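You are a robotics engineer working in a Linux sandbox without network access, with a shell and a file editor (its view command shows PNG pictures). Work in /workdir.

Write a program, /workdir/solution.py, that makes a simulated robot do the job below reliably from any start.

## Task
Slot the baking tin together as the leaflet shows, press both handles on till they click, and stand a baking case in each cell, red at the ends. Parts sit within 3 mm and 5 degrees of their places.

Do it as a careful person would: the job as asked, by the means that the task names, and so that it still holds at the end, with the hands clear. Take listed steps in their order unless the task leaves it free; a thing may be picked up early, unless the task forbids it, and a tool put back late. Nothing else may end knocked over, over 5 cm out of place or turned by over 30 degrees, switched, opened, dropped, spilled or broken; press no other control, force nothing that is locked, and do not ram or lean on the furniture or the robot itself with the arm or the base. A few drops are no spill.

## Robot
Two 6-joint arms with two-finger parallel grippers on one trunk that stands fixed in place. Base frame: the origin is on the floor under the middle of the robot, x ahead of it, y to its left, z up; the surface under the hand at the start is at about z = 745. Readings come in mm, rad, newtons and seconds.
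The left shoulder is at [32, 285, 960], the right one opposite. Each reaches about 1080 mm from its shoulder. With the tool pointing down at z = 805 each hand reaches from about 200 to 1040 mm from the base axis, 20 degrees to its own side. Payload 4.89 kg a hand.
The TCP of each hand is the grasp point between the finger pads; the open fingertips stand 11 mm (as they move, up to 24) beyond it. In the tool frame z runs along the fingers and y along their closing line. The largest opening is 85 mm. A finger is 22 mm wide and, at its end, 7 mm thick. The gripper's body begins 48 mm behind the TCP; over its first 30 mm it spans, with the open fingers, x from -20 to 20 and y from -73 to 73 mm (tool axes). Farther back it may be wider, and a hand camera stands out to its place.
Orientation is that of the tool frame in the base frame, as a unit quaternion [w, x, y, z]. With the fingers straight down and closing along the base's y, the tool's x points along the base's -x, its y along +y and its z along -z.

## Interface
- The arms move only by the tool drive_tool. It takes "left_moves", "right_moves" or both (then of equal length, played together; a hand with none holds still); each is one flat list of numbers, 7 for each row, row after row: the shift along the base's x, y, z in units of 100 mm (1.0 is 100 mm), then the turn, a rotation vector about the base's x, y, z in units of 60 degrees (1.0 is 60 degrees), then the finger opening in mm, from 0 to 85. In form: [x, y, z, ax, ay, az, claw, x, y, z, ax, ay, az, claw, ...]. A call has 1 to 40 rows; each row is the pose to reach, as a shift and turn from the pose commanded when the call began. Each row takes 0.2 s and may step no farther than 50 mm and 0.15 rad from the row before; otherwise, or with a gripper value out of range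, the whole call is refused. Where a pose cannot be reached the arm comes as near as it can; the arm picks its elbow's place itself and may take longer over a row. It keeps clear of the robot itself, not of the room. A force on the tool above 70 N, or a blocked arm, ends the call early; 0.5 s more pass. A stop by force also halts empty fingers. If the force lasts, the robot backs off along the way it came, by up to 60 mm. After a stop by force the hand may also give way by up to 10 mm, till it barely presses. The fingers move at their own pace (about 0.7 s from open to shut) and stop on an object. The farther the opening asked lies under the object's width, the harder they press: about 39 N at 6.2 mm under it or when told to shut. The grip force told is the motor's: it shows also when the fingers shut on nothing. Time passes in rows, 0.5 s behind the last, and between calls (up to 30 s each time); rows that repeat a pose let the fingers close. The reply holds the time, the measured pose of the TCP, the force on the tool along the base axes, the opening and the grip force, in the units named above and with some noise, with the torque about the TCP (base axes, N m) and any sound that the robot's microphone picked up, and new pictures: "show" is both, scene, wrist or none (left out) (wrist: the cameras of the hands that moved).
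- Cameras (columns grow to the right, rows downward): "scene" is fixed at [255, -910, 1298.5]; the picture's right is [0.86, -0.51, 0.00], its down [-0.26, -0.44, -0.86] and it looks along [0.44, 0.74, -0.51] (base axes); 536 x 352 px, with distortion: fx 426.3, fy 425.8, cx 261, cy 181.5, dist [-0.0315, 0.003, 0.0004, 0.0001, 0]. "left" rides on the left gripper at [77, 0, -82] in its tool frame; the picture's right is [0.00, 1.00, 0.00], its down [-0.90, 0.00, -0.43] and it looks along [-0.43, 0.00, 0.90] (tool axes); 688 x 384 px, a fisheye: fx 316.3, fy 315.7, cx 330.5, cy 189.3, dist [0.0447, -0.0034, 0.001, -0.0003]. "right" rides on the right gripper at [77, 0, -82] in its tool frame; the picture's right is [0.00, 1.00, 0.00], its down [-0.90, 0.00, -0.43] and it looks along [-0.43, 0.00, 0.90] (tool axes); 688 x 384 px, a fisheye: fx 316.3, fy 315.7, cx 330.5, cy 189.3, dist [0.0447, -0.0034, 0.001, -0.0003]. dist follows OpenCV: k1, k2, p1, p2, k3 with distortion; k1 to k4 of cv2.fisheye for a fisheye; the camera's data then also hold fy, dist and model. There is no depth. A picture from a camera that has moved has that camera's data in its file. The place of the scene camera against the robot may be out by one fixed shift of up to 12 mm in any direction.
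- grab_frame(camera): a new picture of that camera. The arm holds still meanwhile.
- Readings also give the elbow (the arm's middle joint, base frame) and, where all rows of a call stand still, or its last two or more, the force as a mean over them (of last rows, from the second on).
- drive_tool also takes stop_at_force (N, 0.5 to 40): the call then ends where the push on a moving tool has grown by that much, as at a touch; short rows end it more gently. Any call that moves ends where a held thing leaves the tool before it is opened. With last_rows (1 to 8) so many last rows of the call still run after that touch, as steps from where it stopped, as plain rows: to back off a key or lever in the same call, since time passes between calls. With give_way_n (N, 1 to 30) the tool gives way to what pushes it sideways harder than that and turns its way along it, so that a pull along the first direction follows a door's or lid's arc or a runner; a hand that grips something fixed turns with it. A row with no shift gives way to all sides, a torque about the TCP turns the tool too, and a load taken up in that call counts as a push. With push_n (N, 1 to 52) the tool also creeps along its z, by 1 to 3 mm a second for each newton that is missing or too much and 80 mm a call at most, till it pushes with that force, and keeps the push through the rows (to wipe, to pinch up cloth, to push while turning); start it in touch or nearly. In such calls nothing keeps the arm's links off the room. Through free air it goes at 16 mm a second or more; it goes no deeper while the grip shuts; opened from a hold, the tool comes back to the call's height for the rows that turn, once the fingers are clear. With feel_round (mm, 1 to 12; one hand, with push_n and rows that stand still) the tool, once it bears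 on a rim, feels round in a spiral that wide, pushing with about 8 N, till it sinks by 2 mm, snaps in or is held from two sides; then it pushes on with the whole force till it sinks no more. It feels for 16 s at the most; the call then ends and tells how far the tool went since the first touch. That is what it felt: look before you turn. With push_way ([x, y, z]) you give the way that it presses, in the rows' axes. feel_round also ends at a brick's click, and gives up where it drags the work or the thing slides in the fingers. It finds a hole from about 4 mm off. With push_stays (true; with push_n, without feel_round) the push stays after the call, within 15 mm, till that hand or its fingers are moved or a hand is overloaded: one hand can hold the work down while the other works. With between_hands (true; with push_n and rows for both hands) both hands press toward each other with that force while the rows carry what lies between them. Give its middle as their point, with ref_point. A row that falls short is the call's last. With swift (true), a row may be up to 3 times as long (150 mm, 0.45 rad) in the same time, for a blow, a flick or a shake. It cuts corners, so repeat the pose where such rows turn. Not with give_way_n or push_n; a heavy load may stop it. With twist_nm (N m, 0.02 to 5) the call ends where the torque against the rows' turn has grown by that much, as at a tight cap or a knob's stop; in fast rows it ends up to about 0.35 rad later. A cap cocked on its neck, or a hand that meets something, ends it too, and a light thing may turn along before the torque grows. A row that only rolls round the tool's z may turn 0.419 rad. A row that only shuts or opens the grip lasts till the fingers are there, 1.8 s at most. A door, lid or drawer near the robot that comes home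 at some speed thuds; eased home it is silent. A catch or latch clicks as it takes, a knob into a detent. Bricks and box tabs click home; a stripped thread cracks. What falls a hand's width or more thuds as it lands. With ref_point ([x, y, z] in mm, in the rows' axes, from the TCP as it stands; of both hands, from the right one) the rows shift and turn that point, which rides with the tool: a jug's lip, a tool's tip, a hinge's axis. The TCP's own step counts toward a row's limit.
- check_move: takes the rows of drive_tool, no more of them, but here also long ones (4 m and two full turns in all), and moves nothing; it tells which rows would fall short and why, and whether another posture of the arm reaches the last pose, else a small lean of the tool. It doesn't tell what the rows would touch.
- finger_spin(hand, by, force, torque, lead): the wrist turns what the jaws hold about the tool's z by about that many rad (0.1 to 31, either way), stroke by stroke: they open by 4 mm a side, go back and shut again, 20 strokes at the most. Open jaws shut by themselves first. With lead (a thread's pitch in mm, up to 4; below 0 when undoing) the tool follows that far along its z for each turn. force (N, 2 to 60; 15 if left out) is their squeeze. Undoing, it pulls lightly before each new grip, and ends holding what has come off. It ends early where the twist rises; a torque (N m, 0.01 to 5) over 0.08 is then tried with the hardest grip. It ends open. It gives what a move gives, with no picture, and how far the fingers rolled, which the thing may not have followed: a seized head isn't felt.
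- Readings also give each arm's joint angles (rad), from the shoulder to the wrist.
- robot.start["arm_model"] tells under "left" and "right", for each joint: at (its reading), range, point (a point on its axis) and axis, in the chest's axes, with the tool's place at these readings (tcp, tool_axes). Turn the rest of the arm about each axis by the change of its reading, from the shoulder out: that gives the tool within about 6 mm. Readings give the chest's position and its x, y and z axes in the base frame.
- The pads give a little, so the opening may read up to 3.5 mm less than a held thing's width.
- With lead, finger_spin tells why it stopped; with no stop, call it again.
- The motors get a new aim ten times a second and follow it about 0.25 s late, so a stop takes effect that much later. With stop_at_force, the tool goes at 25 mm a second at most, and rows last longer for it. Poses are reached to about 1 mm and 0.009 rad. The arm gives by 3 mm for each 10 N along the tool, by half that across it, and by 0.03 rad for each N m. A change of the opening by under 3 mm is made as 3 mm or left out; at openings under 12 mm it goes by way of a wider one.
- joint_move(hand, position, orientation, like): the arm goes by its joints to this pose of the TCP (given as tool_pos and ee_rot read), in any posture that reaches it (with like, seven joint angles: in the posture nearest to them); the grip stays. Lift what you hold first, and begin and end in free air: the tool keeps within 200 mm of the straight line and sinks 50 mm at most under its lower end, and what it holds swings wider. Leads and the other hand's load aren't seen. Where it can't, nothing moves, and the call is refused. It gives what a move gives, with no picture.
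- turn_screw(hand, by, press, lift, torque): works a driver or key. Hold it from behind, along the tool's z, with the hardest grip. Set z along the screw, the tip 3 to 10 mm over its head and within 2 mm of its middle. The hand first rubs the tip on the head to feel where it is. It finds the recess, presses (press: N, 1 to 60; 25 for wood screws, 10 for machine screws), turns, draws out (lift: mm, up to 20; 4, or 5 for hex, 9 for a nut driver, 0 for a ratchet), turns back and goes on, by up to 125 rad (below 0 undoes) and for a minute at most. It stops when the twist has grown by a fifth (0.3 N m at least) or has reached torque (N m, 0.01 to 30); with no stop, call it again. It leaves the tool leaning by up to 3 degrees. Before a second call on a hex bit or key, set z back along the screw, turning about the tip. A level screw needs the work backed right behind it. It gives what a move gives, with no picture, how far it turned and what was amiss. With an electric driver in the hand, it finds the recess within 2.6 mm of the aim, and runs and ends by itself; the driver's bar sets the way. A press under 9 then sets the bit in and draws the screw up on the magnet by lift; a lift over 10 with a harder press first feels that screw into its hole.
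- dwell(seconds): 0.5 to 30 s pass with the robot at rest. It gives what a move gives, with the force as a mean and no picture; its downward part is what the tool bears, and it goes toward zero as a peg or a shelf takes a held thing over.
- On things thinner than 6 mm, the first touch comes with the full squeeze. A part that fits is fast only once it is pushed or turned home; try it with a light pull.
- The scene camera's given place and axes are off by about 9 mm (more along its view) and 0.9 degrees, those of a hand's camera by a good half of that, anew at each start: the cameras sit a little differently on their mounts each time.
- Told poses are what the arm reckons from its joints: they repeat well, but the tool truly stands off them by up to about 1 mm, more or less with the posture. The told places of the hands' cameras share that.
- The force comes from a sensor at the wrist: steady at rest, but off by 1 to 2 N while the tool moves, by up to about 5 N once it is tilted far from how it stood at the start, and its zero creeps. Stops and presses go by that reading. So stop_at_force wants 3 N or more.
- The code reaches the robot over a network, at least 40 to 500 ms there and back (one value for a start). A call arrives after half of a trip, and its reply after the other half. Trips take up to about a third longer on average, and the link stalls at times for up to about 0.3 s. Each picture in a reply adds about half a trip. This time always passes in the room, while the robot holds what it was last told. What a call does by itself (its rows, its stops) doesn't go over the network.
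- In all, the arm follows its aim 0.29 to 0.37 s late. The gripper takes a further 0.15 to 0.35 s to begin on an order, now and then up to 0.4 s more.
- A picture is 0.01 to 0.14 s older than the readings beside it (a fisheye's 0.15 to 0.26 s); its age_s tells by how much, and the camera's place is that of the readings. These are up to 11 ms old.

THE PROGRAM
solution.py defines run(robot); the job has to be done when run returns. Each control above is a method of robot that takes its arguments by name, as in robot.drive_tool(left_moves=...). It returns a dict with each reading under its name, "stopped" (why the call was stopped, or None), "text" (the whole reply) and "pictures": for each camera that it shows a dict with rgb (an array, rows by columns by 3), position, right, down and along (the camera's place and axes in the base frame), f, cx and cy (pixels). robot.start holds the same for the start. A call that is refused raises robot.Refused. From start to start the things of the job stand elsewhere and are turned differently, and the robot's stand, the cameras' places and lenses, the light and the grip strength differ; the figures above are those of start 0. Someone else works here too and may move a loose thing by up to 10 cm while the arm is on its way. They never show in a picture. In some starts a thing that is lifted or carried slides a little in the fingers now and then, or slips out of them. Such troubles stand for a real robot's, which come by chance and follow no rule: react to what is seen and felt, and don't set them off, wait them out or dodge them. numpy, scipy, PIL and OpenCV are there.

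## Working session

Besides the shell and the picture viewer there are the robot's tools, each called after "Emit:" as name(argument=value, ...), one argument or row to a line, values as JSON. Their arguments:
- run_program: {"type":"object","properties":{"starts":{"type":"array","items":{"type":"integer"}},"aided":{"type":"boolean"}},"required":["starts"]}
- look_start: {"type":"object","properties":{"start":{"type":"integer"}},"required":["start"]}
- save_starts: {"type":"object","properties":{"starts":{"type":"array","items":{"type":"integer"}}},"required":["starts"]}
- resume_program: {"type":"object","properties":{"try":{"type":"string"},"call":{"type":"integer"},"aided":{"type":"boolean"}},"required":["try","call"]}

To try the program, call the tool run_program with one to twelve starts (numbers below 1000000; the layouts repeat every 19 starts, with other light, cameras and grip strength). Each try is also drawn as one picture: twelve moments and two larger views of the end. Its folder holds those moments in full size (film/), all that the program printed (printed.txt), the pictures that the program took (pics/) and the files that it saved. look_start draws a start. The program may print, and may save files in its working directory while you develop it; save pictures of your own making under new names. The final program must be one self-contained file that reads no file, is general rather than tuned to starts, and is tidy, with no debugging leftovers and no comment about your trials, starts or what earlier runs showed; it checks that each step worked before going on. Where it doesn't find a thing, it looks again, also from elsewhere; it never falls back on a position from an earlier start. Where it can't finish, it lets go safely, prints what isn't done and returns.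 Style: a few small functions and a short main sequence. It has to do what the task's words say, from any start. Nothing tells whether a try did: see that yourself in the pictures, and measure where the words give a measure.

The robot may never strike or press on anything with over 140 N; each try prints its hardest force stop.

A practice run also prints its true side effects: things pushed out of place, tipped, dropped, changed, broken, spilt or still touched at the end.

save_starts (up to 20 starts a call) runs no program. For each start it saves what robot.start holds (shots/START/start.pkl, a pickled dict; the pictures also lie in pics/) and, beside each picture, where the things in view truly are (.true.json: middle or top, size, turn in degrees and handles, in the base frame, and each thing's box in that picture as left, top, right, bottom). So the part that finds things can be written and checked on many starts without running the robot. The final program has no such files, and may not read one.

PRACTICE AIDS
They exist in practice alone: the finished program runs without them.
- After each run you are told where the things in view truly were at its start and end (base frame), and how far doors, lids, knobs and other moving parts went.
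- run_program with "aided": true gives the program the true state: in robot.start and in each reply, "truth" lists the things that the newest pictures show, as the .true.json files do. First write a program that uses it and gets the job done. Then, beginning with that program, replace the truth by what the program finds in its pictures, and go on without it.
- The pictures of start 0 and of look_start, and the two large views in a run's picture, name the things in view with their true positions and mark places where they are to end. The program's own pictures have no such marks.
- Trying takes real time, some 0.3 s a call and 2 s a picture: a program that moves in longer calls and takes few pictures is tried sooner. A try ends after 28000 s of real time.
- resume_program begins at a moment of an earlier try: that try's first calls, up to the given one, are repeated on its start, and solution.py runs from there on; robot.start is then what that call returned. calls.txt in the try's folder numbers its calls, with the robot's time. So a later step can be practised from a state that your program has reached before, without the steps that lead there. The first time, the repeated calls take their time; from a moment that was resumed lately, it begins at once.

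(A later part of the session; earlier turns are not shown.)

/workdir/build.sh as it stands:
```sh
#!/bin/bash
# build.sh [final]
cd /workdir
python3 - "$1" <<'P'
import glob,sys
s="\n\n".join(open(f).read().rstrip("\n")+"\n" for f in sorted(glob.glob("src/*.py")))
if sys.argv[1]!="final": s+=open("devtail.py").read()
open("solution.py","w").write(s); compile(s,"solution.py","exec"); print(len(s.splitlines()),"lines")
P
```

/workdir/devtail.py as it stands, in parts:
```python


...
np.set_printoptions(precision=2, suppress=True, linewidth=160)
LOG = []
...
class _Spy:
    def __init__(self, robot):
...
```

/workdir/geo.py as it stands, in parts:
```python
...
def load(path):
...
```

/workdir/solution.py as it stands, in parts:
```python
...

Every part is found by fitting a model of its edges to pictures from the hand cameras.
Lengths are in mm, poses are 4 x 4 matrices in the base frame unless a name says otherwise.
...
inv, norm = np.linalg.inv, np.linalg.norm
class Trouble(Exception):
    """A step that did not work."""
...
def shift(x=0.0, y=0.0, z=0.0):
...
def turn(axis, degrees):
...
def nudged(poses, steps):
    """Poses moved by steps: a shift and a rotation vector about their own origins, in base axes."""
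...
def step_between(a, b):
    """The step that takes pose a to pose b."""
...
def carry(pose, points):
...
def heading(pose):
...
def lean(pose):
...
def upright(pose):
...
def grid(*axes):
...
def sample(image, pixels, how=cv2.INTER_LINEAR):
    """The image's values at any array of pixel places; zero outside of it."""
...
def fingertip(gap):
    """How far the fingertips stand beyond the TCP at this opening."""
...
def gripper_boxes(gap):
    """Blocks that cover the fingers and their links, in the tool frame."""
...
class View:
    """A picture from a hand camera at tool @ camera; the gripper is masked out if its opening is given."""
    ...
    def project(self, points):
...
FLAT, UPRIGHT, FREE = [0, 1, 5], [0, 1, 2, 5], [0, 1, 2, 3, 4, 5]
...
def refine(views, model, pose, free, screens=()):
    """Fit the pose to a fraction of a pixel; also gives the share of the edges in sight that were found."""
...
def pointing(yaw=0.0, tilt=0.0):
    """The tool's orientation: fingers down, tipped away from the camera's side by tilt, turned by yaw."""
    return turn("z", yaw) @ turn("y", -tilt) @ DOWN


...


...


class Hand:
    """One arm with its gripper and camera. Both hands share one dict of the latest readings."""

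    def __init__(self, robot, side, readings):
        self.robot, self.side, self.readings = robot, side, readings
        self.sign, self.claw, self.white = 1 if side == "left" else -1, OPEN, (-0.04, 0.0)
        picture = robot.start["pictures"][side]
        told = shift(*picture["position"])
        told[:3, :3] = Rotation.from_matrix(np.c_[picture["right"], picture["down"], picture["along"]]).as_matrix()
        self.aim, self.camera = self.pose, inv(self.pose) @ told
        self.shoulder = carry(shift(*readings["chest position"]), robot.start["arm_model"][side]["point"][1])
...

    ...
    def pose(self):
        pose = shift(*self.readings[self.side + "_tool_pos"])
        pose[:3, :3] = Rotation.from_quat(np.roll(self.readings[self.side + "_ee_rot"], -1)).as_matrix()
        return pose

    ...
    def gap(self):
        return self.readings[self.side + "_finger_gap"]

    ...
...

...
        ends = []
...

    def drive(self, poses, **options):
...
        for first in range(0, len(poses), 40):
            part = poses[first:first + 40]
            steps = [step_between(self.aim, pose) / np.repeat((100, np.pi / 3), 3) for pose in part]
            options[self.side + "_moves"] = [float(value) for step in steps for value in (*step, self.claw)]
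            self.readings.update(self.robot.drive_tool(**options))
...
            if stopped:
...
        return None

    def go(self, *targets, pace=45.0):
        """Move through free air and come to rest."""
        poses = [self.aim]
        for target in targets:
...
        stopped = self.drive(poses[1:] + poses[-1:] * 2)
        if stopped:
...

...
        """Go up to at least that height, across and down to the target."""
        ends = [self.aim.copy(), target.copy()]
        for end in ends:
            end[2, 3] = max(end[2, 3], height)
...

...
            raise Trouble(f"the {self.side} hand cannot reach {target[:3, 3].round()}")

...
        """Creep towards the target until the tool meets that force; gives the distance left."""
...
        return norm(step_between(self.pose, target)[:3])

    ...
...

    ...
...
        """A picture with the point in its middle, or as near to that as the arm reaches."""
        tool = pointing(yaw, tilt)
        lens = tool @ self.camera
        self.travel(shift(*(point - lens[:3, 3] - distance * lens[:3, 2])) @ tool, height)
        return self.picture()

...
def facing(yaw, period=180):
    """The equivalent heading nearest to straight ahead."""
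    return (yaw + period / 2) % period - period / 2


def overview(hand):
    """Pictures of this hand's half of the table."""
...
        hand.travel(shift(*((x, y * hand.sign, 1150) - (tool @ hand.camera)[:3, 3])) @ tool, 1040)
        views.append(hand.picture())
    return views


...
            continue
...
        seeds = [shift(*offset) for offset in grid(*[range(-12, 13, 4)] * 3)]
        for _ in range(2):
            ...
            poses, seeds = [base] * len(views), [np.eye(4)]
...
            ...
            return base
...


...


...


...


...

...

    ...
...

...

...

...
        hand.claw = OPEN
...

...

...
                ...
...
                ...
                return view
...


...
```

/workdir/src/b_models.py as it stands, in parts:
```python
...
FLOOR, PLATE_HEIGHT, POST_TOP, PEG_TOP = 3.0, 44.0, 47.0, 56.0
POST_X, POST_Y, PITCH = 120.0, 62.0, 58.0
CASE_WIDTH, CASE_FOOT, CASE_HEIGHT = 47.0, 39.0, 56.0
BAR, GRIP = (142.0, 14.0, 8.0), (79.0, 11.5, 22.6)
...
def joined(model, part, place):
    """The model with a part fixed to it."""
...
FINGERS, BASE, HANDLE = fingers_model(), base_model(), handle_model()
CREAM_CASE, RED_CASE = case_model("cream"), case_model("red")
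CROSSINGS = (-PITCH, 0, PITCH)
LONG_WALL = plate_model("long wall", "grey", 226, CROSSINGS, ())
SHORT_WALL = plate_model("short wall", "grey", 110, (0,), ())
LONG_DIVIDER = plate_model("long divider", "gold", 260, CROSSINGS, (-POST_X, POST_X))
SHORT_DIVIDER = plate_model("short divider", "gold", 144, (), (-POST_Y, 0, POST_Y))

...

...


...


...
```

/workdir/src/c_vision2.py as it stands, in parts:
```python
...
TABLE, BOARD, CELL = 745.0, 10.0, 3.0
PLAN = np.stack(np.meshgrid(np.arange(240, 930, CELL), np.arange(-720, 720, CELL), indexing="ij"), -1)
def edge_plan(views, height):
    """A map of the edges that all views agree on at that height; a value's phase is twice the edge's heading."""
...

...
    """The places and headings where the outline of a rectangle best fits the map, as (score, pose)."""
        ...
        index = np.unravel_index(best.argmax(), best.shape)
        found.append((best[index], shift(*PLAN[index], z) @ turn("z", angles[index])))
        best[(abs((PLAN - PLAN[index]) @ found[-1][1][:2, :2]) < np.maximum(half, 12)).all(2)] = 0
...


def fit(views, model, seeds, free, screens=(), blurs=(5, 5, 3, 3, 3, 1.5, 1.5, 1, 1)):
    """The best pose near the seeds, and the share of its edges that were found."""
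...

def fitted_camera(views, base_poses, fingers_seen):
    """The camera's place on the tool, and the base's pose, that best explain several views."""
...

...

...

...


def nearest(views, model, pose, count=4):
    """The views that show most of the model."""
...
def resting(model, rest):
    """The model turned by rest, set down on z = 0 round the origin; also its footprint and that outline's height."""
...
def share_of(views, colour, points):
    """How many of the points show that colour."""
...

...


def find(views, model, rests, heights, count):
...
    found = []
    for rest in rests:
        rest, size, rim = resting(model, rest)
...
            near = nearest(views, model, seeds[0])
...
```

```bash
cd /workdir
python3 - <<'E'
s=open('src/b_models.py').read()
s+='''PLATES, CASES = (LONG_WALL, SHORT_WALL, LONG_DIVIDER, SHORT_DIVIDER), (CREAM_CASE, RED_CASE)

SEAT, ACROSS = 4.0, turn("z", 90)
STEPS = ([(LONG_WALL, shift(0, y, SEAT)) for y in (-POST_Y, POST_Y)]
         + [(SHORT_WALL, shift(x, 0, SEAT) @ ACROSS) for x in (-POST_X, POST_X)]
         + [(LONG_DIVIDER, shift(0, 0, SEAT))]
         + [(SHORT_DIVIDER, shift(x, 0, SEAT) @ ACROSS) for x in CROSSINGS]
         + [(HANDLE, shift(x, 0, SEAT + PLATE_HEIGHT) @ ACROSS) for x in (-POST_X, POST_X)]
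         + [(CREAM_CASE, shift(x, y, SEAT)) for x, y in grid((-29, 29), (-31, 31))]
         + [(RED_CASE, shift(x, y, SEAT)) for x, y in grid((-87.5, 87.5), (-31, 31))])


def twins(model):
    """The turns that leave a part looking the same."""
    return [turn("z", angle) for angle in range(0, 360, 90 if model in CASES else 180)]


def middle(model, pose):
    return carry(pose, model.boxes[0].mean(0))
'''
open('src/b_models.py','w').write(s)

s=open('src/c_vision2.py').read()
a=s.index('def colour_share'); b=s.index('def fitted_camera')
s=s[:a]+s[b:]
a=s.index('def loose_fit')
s=s[:a]+'''def loose_fit(views, model, seeds, screens=()):
    """The pose near the seeds and how sure it is; the part counts as tipped only if that fits clearly better."""
    level, tipped = (fit(views, model, seeds, free, screens) for free in (UPRIGHT, FREE))
    pose, share = tipped if tipped[1] > level[1] + (0.06 if model in PLATES else 0.02) else level
    return pose, share * min(1, share_of(views, model.colour, carry(pose, model.body)) + 0.35)


def find(views, model, rests, heights, count):
    """Where the views show the model resting in one of these ways at one of these heights, as (pose, share)."""
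    found = []
    for rest in rests:
        rest, size, rim = resting(model, rest)
        for _, spot in (item for z in heights for item in footprints(edge_plan(views, z + rim), size, count, z)):
            seeds = [spot @ twin @ rest for twin in twins(model)]
            near = nearest(views, model, seeds[0])
            around = carry(spot, grid((-1, 0, 1), (-1, 0, 1), [0]) * np.r_[size / 2 + 35, 0])
            if share_of(near, model.colour, carry(seeds[0], model.body)) > 0.3 and share_of(near, "wood", around) > 0.5:
                found.append(fit(near, model, seeds, UPRIGHT) if model in PLATES else loose_fit(near, model, seeds))
    return sorted(found, key=lambda item: -item[1])
'''
s=s.replace("def footprints(plan, size, count):","def footprints(plan, size, count, z):").replace("shift(*PLAN[index]) @ turn","shift(*PLAN[index], z) @ turn")
open('src/c_vision2.py','w').write(s)
E
cat > src/d_hands.py <<'E'
# ---------------------------------------------------------------- the hands

DOWN = turn("y", 180)
OPEN = 85.0
CLEAR = 88.0    # nothing that is worked with stands this high over the table


def pointing(yaw=0.0, tilt=0.0):
    """The tool's orientation: fingers down, tipped away from the camera's side by tilt, turned by yaw."""
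    return turn("z", yaw) @ turn("y", -tilt) @ DOWN


def swing_of(tool):
    """The rotation vector that tips the fingers from straight down to the tool's direction."""
    axis = np.cross((0, 0, -1), tool[:3, 2])
    return axis / (norm(axis) + 1e-12) * np.arctan2(norm(axis), -tool[2, 2])


def yaw_of(tool):
    """How far the tool is turned from having its camera on the robot's side."""
    return heading(nudged(tool, np.r_[0, 0, 0, -swing_of(tool)]) @ DOWN)


class Hand:
    """One arm with its gripper and camera. Both hands share one dict of the latest readings."""

    def __init__(self, robot, side, readings):
        self.robot, self.side, self.readings = robot, side, readings
        self.sign, self.claw, self.white = 1 if side == "left" else -1, OPEN, (-0.04, 0.0)
        picture = robot.start["pictures"][side]
        told = shift(*picture["position"])
        told[:3, :3] = Rotation.from_matrix(np.c_[picture["right"], picture["down"], picture["along"]]).as_matrix()
        self.aim, self.camera = self.pose, inv(self.pose) @ told
        self.shoulder = carry(shift(*readings["chest position"]), robot.start["arm_model"][side]["point"][1])
        self.load = self.held = None

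    @property
    def pose(self):
        pose = shift(*self.readings[self.side + "_tool_pos"])
        pose[:3, :3] = Rotation.from_quat(np.roll(self.readings[self.side + "_ee_rot"], -1)).as_matrix()
        return pose

    @property
    def gap(self):
        return self.readings[self.side + "_finger_gap"]

    @property
    def holding(self):
        return self.gap > 1.2 and self.readings[self.side + "_gripper_force"] > 4

    def path(self, start, end, pace):
        """Evenly spaced poses up to end that turn the wrist the way round that its joint allows."""
        ends = []
        for tool in (start, end):
            x, y = tool[:2, 3] - self.shoulder[:2]
            ahead = np.degrees(np.arctan2(y, x))
            ends.append(np.r_[tool[:3, 3], swing_of(tool), np.radians(ahead + (yaw_of(tool) - ahead + 180) % 360 - 180)])
        change = ends[1] - ends[0]
        count = int(max(norm(change[:3]) / pace, (norm(change[3:6]) + abs(change[6])) / min(0.14, pace / 150))) + 1
        return [nudged(pointing(np.degrees(row[6])), row[:6]) for row in np.linspace(*ends, count + 1)[1:]]

    def drive(self, poses, **options):
        """Play the poses as rows and keep track of the pose commanded; gives the reason for a stop, if any."""
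        for first in range(0, len(poses), 40):
            part = poses[first:first + 40]
            steps = [step_between(self.aim, pose) / np.repeat((100, np.pi / 3), 3) for pose in part]
            options[self.side + "_moves"] = [float(value) for step in steps for value in (*step, self.claw)]
            self.readings.update(self.robot.drive_tool(**options))
            stopped, miss = self.readings["stopped"], step_between(part[-1], self.pose)
            arrived = not stopped and "out of reach" not in self.readings["text"]
            self.aim = nudged(part[-1], miss / 5 * (norm(miss[:3]) < 2)) if arrived else self.pose
            if self.load and not self.holding:
                lost, self.load = self.load, None
                raise Trouble(f"the {lost.name} slipped out of the fingers")
            if stopped:
                return stopped
        return None

    def go(self, *targets, pace=45.0):
        """Move through free air and come to rest."""
        poses = [self.aim]
        for target in targets:
            poses += self.path(poses[-1], target, pace)
        stopped = self.drive(poses[1:] + poses[-1:] * 2)
        if stopped:
            raise Trouble(stopped)

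    def travel(self, target, height):
        """Go up to at least that height, across and down to the target."""
        ends = [self.aim.copy(), target.copy()]
        for end in ends:
            end[2, 3] = max(end[2, 3], height)
        self.go(*ends, target, pace=30.0 if self.load else 45.0)

    def arrive(self, target, height):
        self.travel(target, height)
        miss = step_between(target, self.pose)
        if norm(miss[:3]) > 2.5 or norm(miss[3:]) > 0.03:
            raise Trouble(f"the {self.side} hand cannot reach {target[:3, 3].round()}")

    def feel(self, target, force, pace=2.0):
        """Creep towards the target until the tool meets that force; gives the distance left."""
        self.drive(self.path(self.aim, target, pace), stop_at_force=force)
        return norm(step_between(self.pose, target)[:3])

    def grip(self, claw):
        self.claw, self.load = claw, None
        self.drive([self.aim] * 3)

    def screens(self):
        """What the hand's load hides from the camera."""
        return [(self.pose @ self.held, self.load.boxes)] if self.load else []

    def picture(self):
        picture = self.robot.grab_frame(camera=self.side)["pictures"][self.side]
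        return View(picture, self.pose, self.camera, self.gap, self.white)

    def look(self, point, distance, yaw, tilt, height):
        """A picture with the point in its middle, or as near to that as the arm reaches."""
        tool = pointing(yaw, tilt)
        lens = tool @ self.camera
        self.travel(shift(*(point - lens[:3, 3] - distance * lens[:3, 2])) @ tool, height)
        return self.picture()

    def park(self):
        home = shift(480, 520 * self.sign, 1040) @ DOWN
        if norm(step_between(home, self.pose)) > 5:
            self.travel(home, 1000)
E
cat > src/e_bench.py <<'E'
# ---------------------------------------------------------------- what stands where

def facing(yaw, period=180):
    """The equivalent heading nearest to straight ahead."""
    return (yaw + period / 2) % period - period / 2


def overview(hand):
    """Pictures of this hand's half of the table."""
    hand.claw, tool, views = OPEN, pointing(-90 * hand.sign, -20), []
    for x, y in ((650, 500), (520, 380), (660, 250), (520, 120), (660, -20)):
        hand.travel(shift(*((x, y * hand.sign, 1150) - (tool @ hand.camera)[:3, 3])) @ tool, 1040)
        views.append(hand.picture())
    return views


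def calibrate(hand):
    """Find how the camera sits on the tool, from the fingers and from views round the tin's base; gives the base's pose."""
    for attempt in range(3):
        found = find(overview(hand), BASE, [np.eye(4)], [TABLE], 6)
        if not found or found[0][1] < 0.42:
            continue
        base, camera = found[0][0], hand.camera
        angles = (310, 0, 15), (290, 80, -5), (330, 0, -25), (290, -80, -5)
        views = [hand.look(carry(base, (0, 0, 13)), *angle, 0) for angle in angles]
        poses = [fit([view], BASE, [upright(base)], UPRIGHT)[0] for view in views]
        seeds = [shift(*offset) for offset in grid(*[range(-12, 13, 4)] * 3)]
        for _ in range(2):
            fingers, _ = fit([View(v.picture, np.eye(4), camera, None, v.white) for v in views], FINGERS, seeds, FREE)
            poses = [refine([view], BASE, pose, FREE)[0] for view, pose in zip(views, poses)]
            camera, base, miss = fitted_camera(views, poses, inv(camera) @ fingers)
            views = [View(v.picture, v.tool, camera, v.gap, v.white) for v in views]
            poses, seeds = [base] * len(views), [np.eye(4)]
        shares = [refine([view], BASE, base, FLAT)[1] for view in views]
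        note("calibrated", hand.side, ps(base), miss, np.array(shares))
        if miss < 0.5 and min(shares) > 0.4:
            tints = np.concatenate([sample(np.dstack((*v.tints(), v.clear)), v.project(carry(base, BASE.body))) for v in views])
            hand.camera, hand.white = camera, hand.white + np.median(tints[(tints[:, 2] < 5.45) & (tints[:, 3] > 0.9), :2], 0)
            return base
    raise Trouble("the tin's base was not found")


def rests_of(model):
    """The ways in which a part can rest on a level top."""
    return [np.eye(4), turn("x", 86 if model in CASES else 90)]


def seeds_at(model, pose):
    """Poses from which to start fitting a part that was seen roughly there."""
    if model in PLATES:
        return [pose @ shift(x) for x in (-8, 0, 8)]
    axes = pose[:2, :3] * (1, 1, 1) if model in CASES else pose[:2, :1]
    x, y = axes[:, norm(axes, axis=0).argmax()]
    spot = shift(*middle(model, pose)) @ turn("z", np.degrees(np.arctan2(y, x)))
    tips = [turn("x", angle) @ shift(*-model.boxes[0].mean(0)) for angle in (0, 22, 88)]
    offsets = grid((-7, 0, 7), (-7, 0, 7), (-7, 0, 7))
    return [pose] + [spot @ shift(*offset) @ twin @ tip for offset in offsets for twin in twins(model) for tip in tips]


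def overlap(one, other):
    """Whether two sightings, each (model, pose), take up the same room."""
    return any((abs(carry(inv(a[1]), middle(*b)) - a[0].boxes[0].mean(0)) < np.ptp(a[0].boxes[0], axis=0) / 2 + 7).all()
               for a, b in ((one, other), (other, one)))


class Bench:
    """The hands, the tin as built so far, and where loose parts were seen."""

    def __init__(self, robot):
        readings = dict(robot.start)
        self.hands = [Hand(robot, side, readings) for side in ("left", "right")]
        self.tin, self.pose, self.loose, self.snags = BASE, shift(z=TABLE), [], np.zeros((0, 3))

    def set_up(self):
        for hand in self.hands:
            self.pose = calibrate(self.use(hand))

    @property
    def table(self):
        return self.pose[2, 3]

    def other(self, hand):
        return self.hands[hand is self.hands[0]]

    def use(self, hand):
        self.other(hand).park()
        return hand

    def hand_for(self, part, goal):
        """The hand on the part's side, unless the other reaches both poses much more easily."""
        def stretch(hand):
            far = [norm(pose[:2, 3] - hand.shoulder[:2]) for pose in (part, goal)]
            return far[0] + 10 * max(max(far) - 830, 0)
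        return self.use(min(self.hands, key=stretch))

    def height(self, hand):
        """The TCP's height at which the hand and its load pass over everything."""
        points = carry(hand.held, hand.load.edges[:, 0]) if hand.load else np.zeros((1, 3))
        return self.table + CLEAR + max(24, points[:, 2].max())

    def survey(self, wanted):
        """Look over the whole table for the wanted kind of part and for those that stand round it."""
        views = [view for hand in self.hands for view in overview(self.use(hand))]
        self.loose = []
        for model in PLATES[PLATES.index(wanted):] if wanted in PLATES else (HANDLE, *CASES):
            rests, lifts = (rests_of(model)[:1], [BOARD]) if model in PLATES else (rests_of(model), [0, BOARD])
            for pose, share in find(views, model, rests, self.table + np.array(lifts), 20):
                inside = (abs(carry(inv(self.pose), middle(model, pose))[:2]) < (130, 70)).all()
                if share > 0.42 and not inside and not any(overlap((model, pose), seen) for seen in self.loose if seen[0] is model):
                    self.loose.append((model, pose))
                    note("  seen", model.name, ps(pose), share)

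    def inspect(self, hand, model, pose):
        """Look closely at a sighting; gives the true poses of the parts of that kind there, and of their neighbours."""
        hand.claw = OPEN
        yaw = facing(heading(pose)) if model in PLATES else 0
        spot = shift(*middle(model, pose)) @ turn("z", yaw)
        views = [hand.look(carry(spot, (0, y, 0)), 235, yaw, 0, self.height(hand)) for y in (-45, 45)]
        close = [seen for seen in self.loose if seen[1] is pose
                 or model not in PLATES and norm(middle(*seen) - spot[:3, 3]) < 100]
        self.loose = [seen for seen in self.loose if not any(seen is other for other in close)]
        found = []
        for kind, rough in close:
            exact, share = loose_fit(views, kind, seeds_at(kind, rough))
            note("  close", kind.name, ps(exact), share)
            if share > 0.52 and not any(overlap((kind, exact), seen) for seen in found):
                found.append((kind, exact))
        self.loose = found + [seen for seen in self.loose if not any(overlap(seen, other) for other in found)]
        return [exact for kind, exact in found if kind is model]

    def obstacles(self, pose):
        """Points on everything known, save the part at that pose."""
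        things = [seen for seen in self.loose if seen[1] is not pose] + [(self.tin, self.pose)]
        return np.concatenate([self.snags] + [carry(at, model.edges[:, 0]) for model, at in things])

    def watch_tin(self, hand, stand):
        """Measure the tin's pose from the tool pose stand (in the tin's frame), following it if it has been moved."""
        for attempt in range(4):
            hand.travel(self.pose @ stand, self.height(hand))
            view, before = hand.picture(), self.pose
            self.pose, share = fit([view], self.tin, [before], UPRIGHT, hand.screens(), (3, 1.5, 1))
            note("  tin", ps(self.pose), share)
            if share < 0.45:
                views = [hand.look(before[:3, 3] + (-30, y, 0), 380, 0, 0, self.height(hand)) for y in (-50, 50)]
                steps = grid(range(-120, 121, 8), range(-120, 121, 8), [0], [0], [0], np.radians(range(-60, 61, 4)))
                self.pose, share = fit(views, self.tin, nudged(before, steps), FLAT, hand.screens())
                note("  tin sought", ps(self.pose), share)
                self.pose = self.pose if share > 0.4 else before
            elif norm(self.pose[:3, 3] - before[:3, 3]) < 10:
                return view
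        raise Trouble("the tin was not found")
E
cat > src/f_task.py <<'E'
# ---------------------------------------------------------------- taking parts

@dataclass
class Grasp:
    tool: np.ndarray    # in the part's frame
    width: float
    from_top: bool

    @property
    def opening(self):
        return self.width + (18 if self.width < 5 else 10)


def grasps_of(model):
    """The ways to hold a part: from its top, as it is put in, or from a side, as it lies."""
    aside = turn("x", 90) @ DOWN
    if model in CASES:
        top, sides = (shift(z=CASE_HEIGHT - 10.5), CASE_WIDTH), [(shift(0, 11, 12) @ aside @ ACROSS, 42.5)]
    elif model is HANDLE:
        top, sides = (shift(z=BAR[2] + 0.8), GRIP[1]), [(shift(x, 4.5, 4) @ aside, BAR[2]) for x in (-56, 56)]
    else:
        off = POST_Y / 2 if model is SHORT_DIVIDER else 0
        top = shift(off, 0, PLATE_HEIGHT - 20), 3.0
        sides = [(shift(x, 0.8, 22) @ aside, PLATE_HEIGHT) for x in (off - 44, 44 - off)]
    ways = [(top[0] @ DOWN, top[1], True)] + [(*side, False) for side in sides]
    return [Grasp(twin @ tips @ roll @ shift(z=-fingertip(width)), width, from_top)
            for tips, width, from_top in ways for twin in twins(model) for roll in (np.eye(4), turn("z", 180))]


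def hand_boxes(gap):
    """Blocks that cover the fingers, the gripper's body and the camera."""
    return np.concatenate([gripper_boxes(gap), [[(-40, -40, -240), (40, 40, -78)], [(0, -25, -120), (105, 25, -65)]]])


def room(tool, gap, points):
    """How far the hand keeps from the nearest of the points."""
    boxes = hand_boxes(gap)
    return (abs(carry(inv(tool), points)[:, None] - boxes.mean(1)) - np.ptp(boxes, axis=1) / 2).max(2).min()


def awkwardness(tool, grasp, points):
    """Low for a grasp from above with the camera towards the robot and room round the fingers."""
    tilt, yaw = np.degrees(norm(swing_of(tool))), abs(yaw_of(tool))
    return tilt + yaw / 20 + 3 * max(yaw - 97, 0) + 20 * (not grasp.from_top) - 6 * min(room(tool, grasp.opening, points), 6)


def close_on(hand, model, pose, grasp):
    """Shut the fingers on a part at that pose."""
    hand.grip(grasp.width - 3 if model in CASES else 0)
    note("  grip", hand.gap, hand.readings[hand.side + "_gripper_force"], hand.readings[hand.side + "_contact_force"])
    if not hand.holding or abs(hand.gap - grasp.width) > 4.5:
        hand.grip(grasp.opening)
        raise Trouble(f"the fingers missed the {model.name}")
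    hand.load, hand.held = model, inv(grasp.tool)
    seen = inv(hand.pose) @ pose
    hand.held[[0, 2], 3] = seen[[0, 2], 3]


def pick(bench, hand, model, pose, grasp):
    """Come down on a part, check that it is still there, grip it and lift it."""
    hand.claw = OPEN
    above = pose @ grasp.tool @ shift(z=-40)
    above[2, 3] = max(above[2, 3], bench.height(hand) - 12)
    hand.arrive(above, bench.height(hand))
    again, share = refine([hand.picture()], model, pose, FLAT)
    note("  pick", ps(pose), "again", ps(again), share, "top" if grasp.from_top else "side", round(yaw_of(above)))
    if share < 0.35:
        raise Trouble(f"the {model.name} is no longer there")
    tool = again @ grasp.tool
    hand.grip(grasp.opening)
    hand.go(tool @ shift(z=-40), pace=20)
    if hand.feel(tool, 5, 4) > 3:
        tips = [(0, side * (hand.gap / 2 + 4), fingertip(hand.gap)) for side in (-1, 1)]
        bench.snags = np.r_[bench.snags, carry(hand.pose, tips)]
        raise Trouble(f"something is in the way of the fingers at the {model.name}")
    close_on(hand, model, again, grasp)
    hand.go(shift(z=bench.height(hand) - hand.aim[2, 3]) @ hand.aim, pace=10)


def hand_over(bench, giver):
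    """Pass a part that is held from its side to the other hand, which takes it from its top; gives that hand."""
    model, taker = giver.load, bench.other(giver)
    up = giver.held[:3, 2]
    yaw = -90 * giver.sign - np.degrees(np.arctan2(-up[1], -up[0]))
    spot = shift(bench.pose[0, 3] - 40, np.clip(giver.aim[1, 3], -200, 200), bench.table + 140)
    giver.arrive(spot @ turn("x", -45 * giver.sign) @ pointing(yaw), bench.table + 140)
    pose = giver.pose @ giver.held
    points = carry(giver.pose, np.concatenate([grid(*np.linspace(*box, 6).T) for box in hand_boxes(giver.gap)]))
    grasp = min((g for g in grasps_of(model) if g.from_top), key=lambda g: awkwardness(pose @ g.tool, g, points))
    tool = pose @ grasp.tool
    taker.claw = OPEN
    taker.arrive(tool @ shift(z=-70), bench.table + 190)
    view = taker.picture()
    seen, share = fit([view], model, [pose], FREE, [(giver.pose, hand_boxes(giver.gap))], (3, 1.5, 1, 1))
    note("  handover", yaw, yaw_of(tool), room(tool, grasp.opening, points), step_between(pose, seen), share)
    taker.grip(grasp.opening)
    if taker.feel(tool, 5, 4) > 3:
        raise Trouble(f"the {taker.side} hand could not take the {model.name}")
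    close_on(taker, model, pose, grasp)
    giver.grip(giver.gap + 14)
    giver.go(giver.aim @ shift(z=-70), pace=15)
    giver.park()
    return taker


def fetch(bench, model, place):
    """Find a loose part of this kind and take it from its top; gives the hand that holds it."""
    for attempt in range(3):
        while rough := [pose for kind, pose in bench.loose if kind is model]:
            hand = bench.hand_for(rough[0], bench.pose @ place)
            choices = [(awkwardness(pose @ grasp.tool, grasp, points), pose, grasp)
                       for pose in bench.inspect(hand, model, rough[0]) for points in [bench.obstacles(pose)]
                       for grasp in grasps_of(model)]
            if choices:
                cost, pose, grasp = min(choices, key=lambda choice: choice[0])
                note("  cost", cost)
                bench.loose = [seen for seen in bench.loose if seen[1] is not pose]
                pick(bench, hand, model, pose, grasp)
                return hand if grasp.from_top else hand_over(bench, hand)
        bench.survey(model)
    raise Trouble(f"no {model.name} was found")


# ---------------------------------------------------------------- putting parts in

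def tool_at(bench, hand, place):
    """The tool's pose, in the tin's frame, that has its load at that place with the fingers across the tin."""
    def cost(tool):
        return abs(yaw_of(bench.pose @ tool)) + 500 * abs((inv(place) @ tool)[0, 1])
    return min((place @ twin @ inv(hand.held) for twin in twins(hand.load)), key=cost)


def check_load(hand, view):
    """Measure how a handle or case sits in the fingers."""
    own = View(view.picture, np.eye(4), hand.camera, view.gap, view.white)
    held, share = fit([own], hand.load, [hand.held @ shift(z=z) for z in (-6, -3, 0)], [0, 2, 4, 5], blurs=(5, 3, 1.5, 1, 1))
    note("  held", step_between(hand.held, held) * [1, 1, 1, 57, 57, 57], share)
    if share > 0.45 and hand.load not in PLATES:
        hand.held = held


def lower(bench, hand, place):
    """Lower the load into its place, trying a little to either side where it lands on an edge."""
    model = hand.load
    goal = bench.pose @ tool_at(bench, hand, place)
    entry = 11 if model is HANDLE else PEG_TOP + 2 if model in PLATES else 72
    hand.arrive(shift(z=entry + 8) @ goal, 0)
    for x, y in ((0, 0), (1.3, 0), (-1.3, 0), (0, 1.3), (0, -1.3), (2.6, 0), (-2.6, 0)):
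        aim = goal @ shift(x, y)
        hand.go(shift(z=entry) @ aim, pace=10)
        short = hand.feel(shift(z=-3) @ aim, 4 if model in CASES else 8, 1 if model is HANDLE else 2) - 3
        note("  lowered", short, step_between(goal, hand.pose)[:3], hand.readings[hand.side + "_contact_force"], sounds(hand))
        if model is HANDLE or model in PLATES and 2.5 < short < 30:
            short = hand.feel(shift(z=-12) @ aim, 38 if model is HANDLE else 16, 1) - 12
            note("  pushed", short, step_between(goal, hand.pose)[:3], hand.readings[hand.side + "_contact_force"], sounds(hand))
        if short < (4 if model is HANDLE else 10):
            return
        hand.go(shift(z=entry) @ aim, pace=10)
    raise Trouble(f"the {model.name} does not go into its place")


def sounds(hand):
    return [line for line in hand.readings["text"].splitlines() if "sound" in line or "click" in line or "heard" in line]


def put_in(bench, hand, place):
    tool = tool_at(bench, hand, place)
    stand = shift(z=bench.height(hand) - bench.table - tool[2, 3]) @ tool @ shift(40)
    check_load(hand, bench.watch_tin(hand, stand))
    lower(bench, hand, place)
    hand.grip(hand.gap + (8 if hand.load in CASES else 14))
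    hand.go(shift(z=25) @ hand.aim, pace=10)


def seated(bench, hand, model, place):
    """Whether a look from above shows the part at its place."""
    hand.go(shift(z=max(bench.height(hand) - hand.aim[2, 3], 0)) @ hand.aim)
    hand.claw = OPEN
    yaw = facing(heading(bench.pose @ place)) - heading(bench.pose)
    view = bench.watch_tin(hand, shift(*place[:2, 3], 150) @ pointing(yaw) @ shift(10, 25))
    goal = bench.pose @ place
    pose, share = fit([view], model, [goal], UPRIGHT if model in PLATES else FREE, [(bench.pose, bench.tin.boxes)], (3, 1.5, 1))
    off = step_between(place, inv(bench.pose) @ pose)
    note("  seated", off * [1, 1, 1, 57, 57, 57], share)
    return True


def install(bench, model, place):
    for attempt in range(4):
        note(model.name, place[:3, 3], bench.hands[0].readings["time"])
        try:
            hand = fetch(bench, model, place)
            put_in(bench, hand, place)
            if seated(bench, hand, model, place):
                bench.tin = joined(bench.tin, model, place)
                return
        except Trouble as trouble:
            print(trouble)
            for hand in bench.hands:
                if hand.load:
                    raise
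            bench.loose = []
    raise Trouble(f"the {model.name} could not be put in")


def run(robot):
    bench = Bench(robot)
    bench.set_up()
    for model, place in STEPS:
        install(bench, model, place)
    for hand in bench.hands:
        hand.park()
E
mv src/e_task.py tmp/e_task_v2.py
python3 - <<'E'
s=open('/workdir/devtail.py').read()
s=s.replace("LOG = []\n",'''LOG = []
def ps(p): return '(%.1f %.1f %.1f y%.1f l%.1f)' % (*p[:3, 3], heading(p), lean(p))
def note(*a): print('%3d' % (len(LOG) - 1), *[round(float(x), 2) if isinstance(x, (float, np.floating)) else x for x in a])
''')
open('/workdir/devtail.py','w').write(s)
E
./build.sh; python3 - <<'E'
import re
exec(open('/workdir/solution.py').read())
st=_pickle.load(open('/workdir/shots/0/start.pkl','rb'))
class R: start=st
B=Bench(R)
for m in (LONG_WALL,SHORT_DIVIDER,HANDLE,RED_CASE):
    g=[g for g in grasps_of(m) if not g.from_top][0]; print(m.name,g.tool[:3].round(1).tolist())
    for h in B.hands:
      for g in [g for g in grasps_of(m) if not g.from_top][:2]:
        held=inv(g.tool); up=held[:3,2]; yaw=-90*h.sign-np.degrees(np.arctan2(-up[1],-up[0]))
        T=shift(500,0,900)@turn('x',-45*h.sign)@pointing(yaw); print('  ',h.side,yaw,(T@held)[:3,2].round(2),yaw_of(T).round())
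h=B.hands[0]; P=h.path(shift(500,0,900)@pointing(80,10),shift(500,0,900)@turn('x',-45)@pointing(180),30); print(len(P),[round(yaw_of(p)) for p in P[::6]],max(norm(step_between(a,b)[3:]) for a,b in zip(P,P[1:])))
E
```

```text
1049 lines
long wall [[-1.0, 0.0, 0.0, -44.0], [0.0, 0.0, 1.0, -20.5], [-0.0, 1.0, -0.0, 22.0]]
   left 0.0 [ 0.    0.71 -0.71] 0.0
   left -180.0 [ 0.    0.71 -0.71] -180.0
   right 180.0 [-0.   -0.71 -0.71] 180.0
   right -1.4210854715202004e-14 [-0.   -0.71 -0.71] -0.0
short divider [[-1.0, 0.0, 0.0, -13.0], [0.0, 0.0, 1.0, -20.5], [-0.0, 1.0, -0.0, 22.0]]
   left 0.0 [ 0.    0.71 -0.71] 0.0
   left -180.0 [ 0.    0.71 -0.71] -180.0
   right 180.0 [-0.   -0.71 -0.71] 180.0
   right -1.4210854715202004e-14 [-0.   -0.71 -0.71] -0.0
handle [[-1.0, 0.0, 0.0, -56.0], [0.0, 0.0, 1.0, -19.4], [-0.0, 1.0, -0.0, 4.0]]
   left 0.0 [ 0.    0.71 -0.71] 0.0
   left -180.0 [ 0.    0.71 -0.71] -180.0
   right 180.0 [-0.   -0.71 -0.71] 180.0
   right -1.4210854715202004e-14 [-0.   -0.71 -0.71] -0.0
red baking case [[-0.0, 1.0, 0.0, -0.0], [0.0, -0.0, 1.0, -10.6], [1.0, 0.0, -0.0, 12.0]]
   left 90.0 [-0.   -0.71  0.71] 90.0
   left -90.00000000000001 [-0.   -0.71  0.71] -90.0
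   right 270.0 [0.   0.71 0.71] -90.0
   right 89.99999999999999 [0.   0.71 0.71] 90.0
40 [74, 34, -5, -44, -83, -122, -160] 0.11566565834661749
```

```bash
cd /workdir; ls; ls src runs; cat build.sh; wc -l src/*
```

```text
ba.py
basic.py
build.sh
dev.py
devtail.py
geo.py
main1.py
montage.py
pics
runs
shots
solution.py
src
start0
tmp
runs:
002_start0
003_start0
005_start0
005_start10
005_start11
005_start15
005_start4
005_start7
005_start8
006_start1
006_start8
007_start0
007_start1
007_start10
007_start11
007_start13
007_start14
007_start15
007_start2
007_start3
007_start5
007_start6
007_start8

src:
a_head.py
b_models.py
c_vision.py
c_vision2.py
d_hands.py
e_bench.py
f_task.py
#!/bin/bash
# build.sh [final]
cd /workdir
python3 - "$1" <<'P'
import glob,sys
s="\n\n".join(open(f).read().rstrip("\n")+"\n" for f in sorted(glob.glob("src/*.py")))
if sys.argv[1]!="final": s+=open("devtail.py").read()
open("solution.py","w").write(s); compile(s,"solution.py","exec"); print(len(s.splitlines()),"lines")
P
   67 src/a_head.py
  159 src/b_models.py
  190 src/c_vision.py
  105 src/c_vision2.py
  128 src/d_hands.py
  151 src/e_bench.py
  212 src/f_task.py
 1012 total
```

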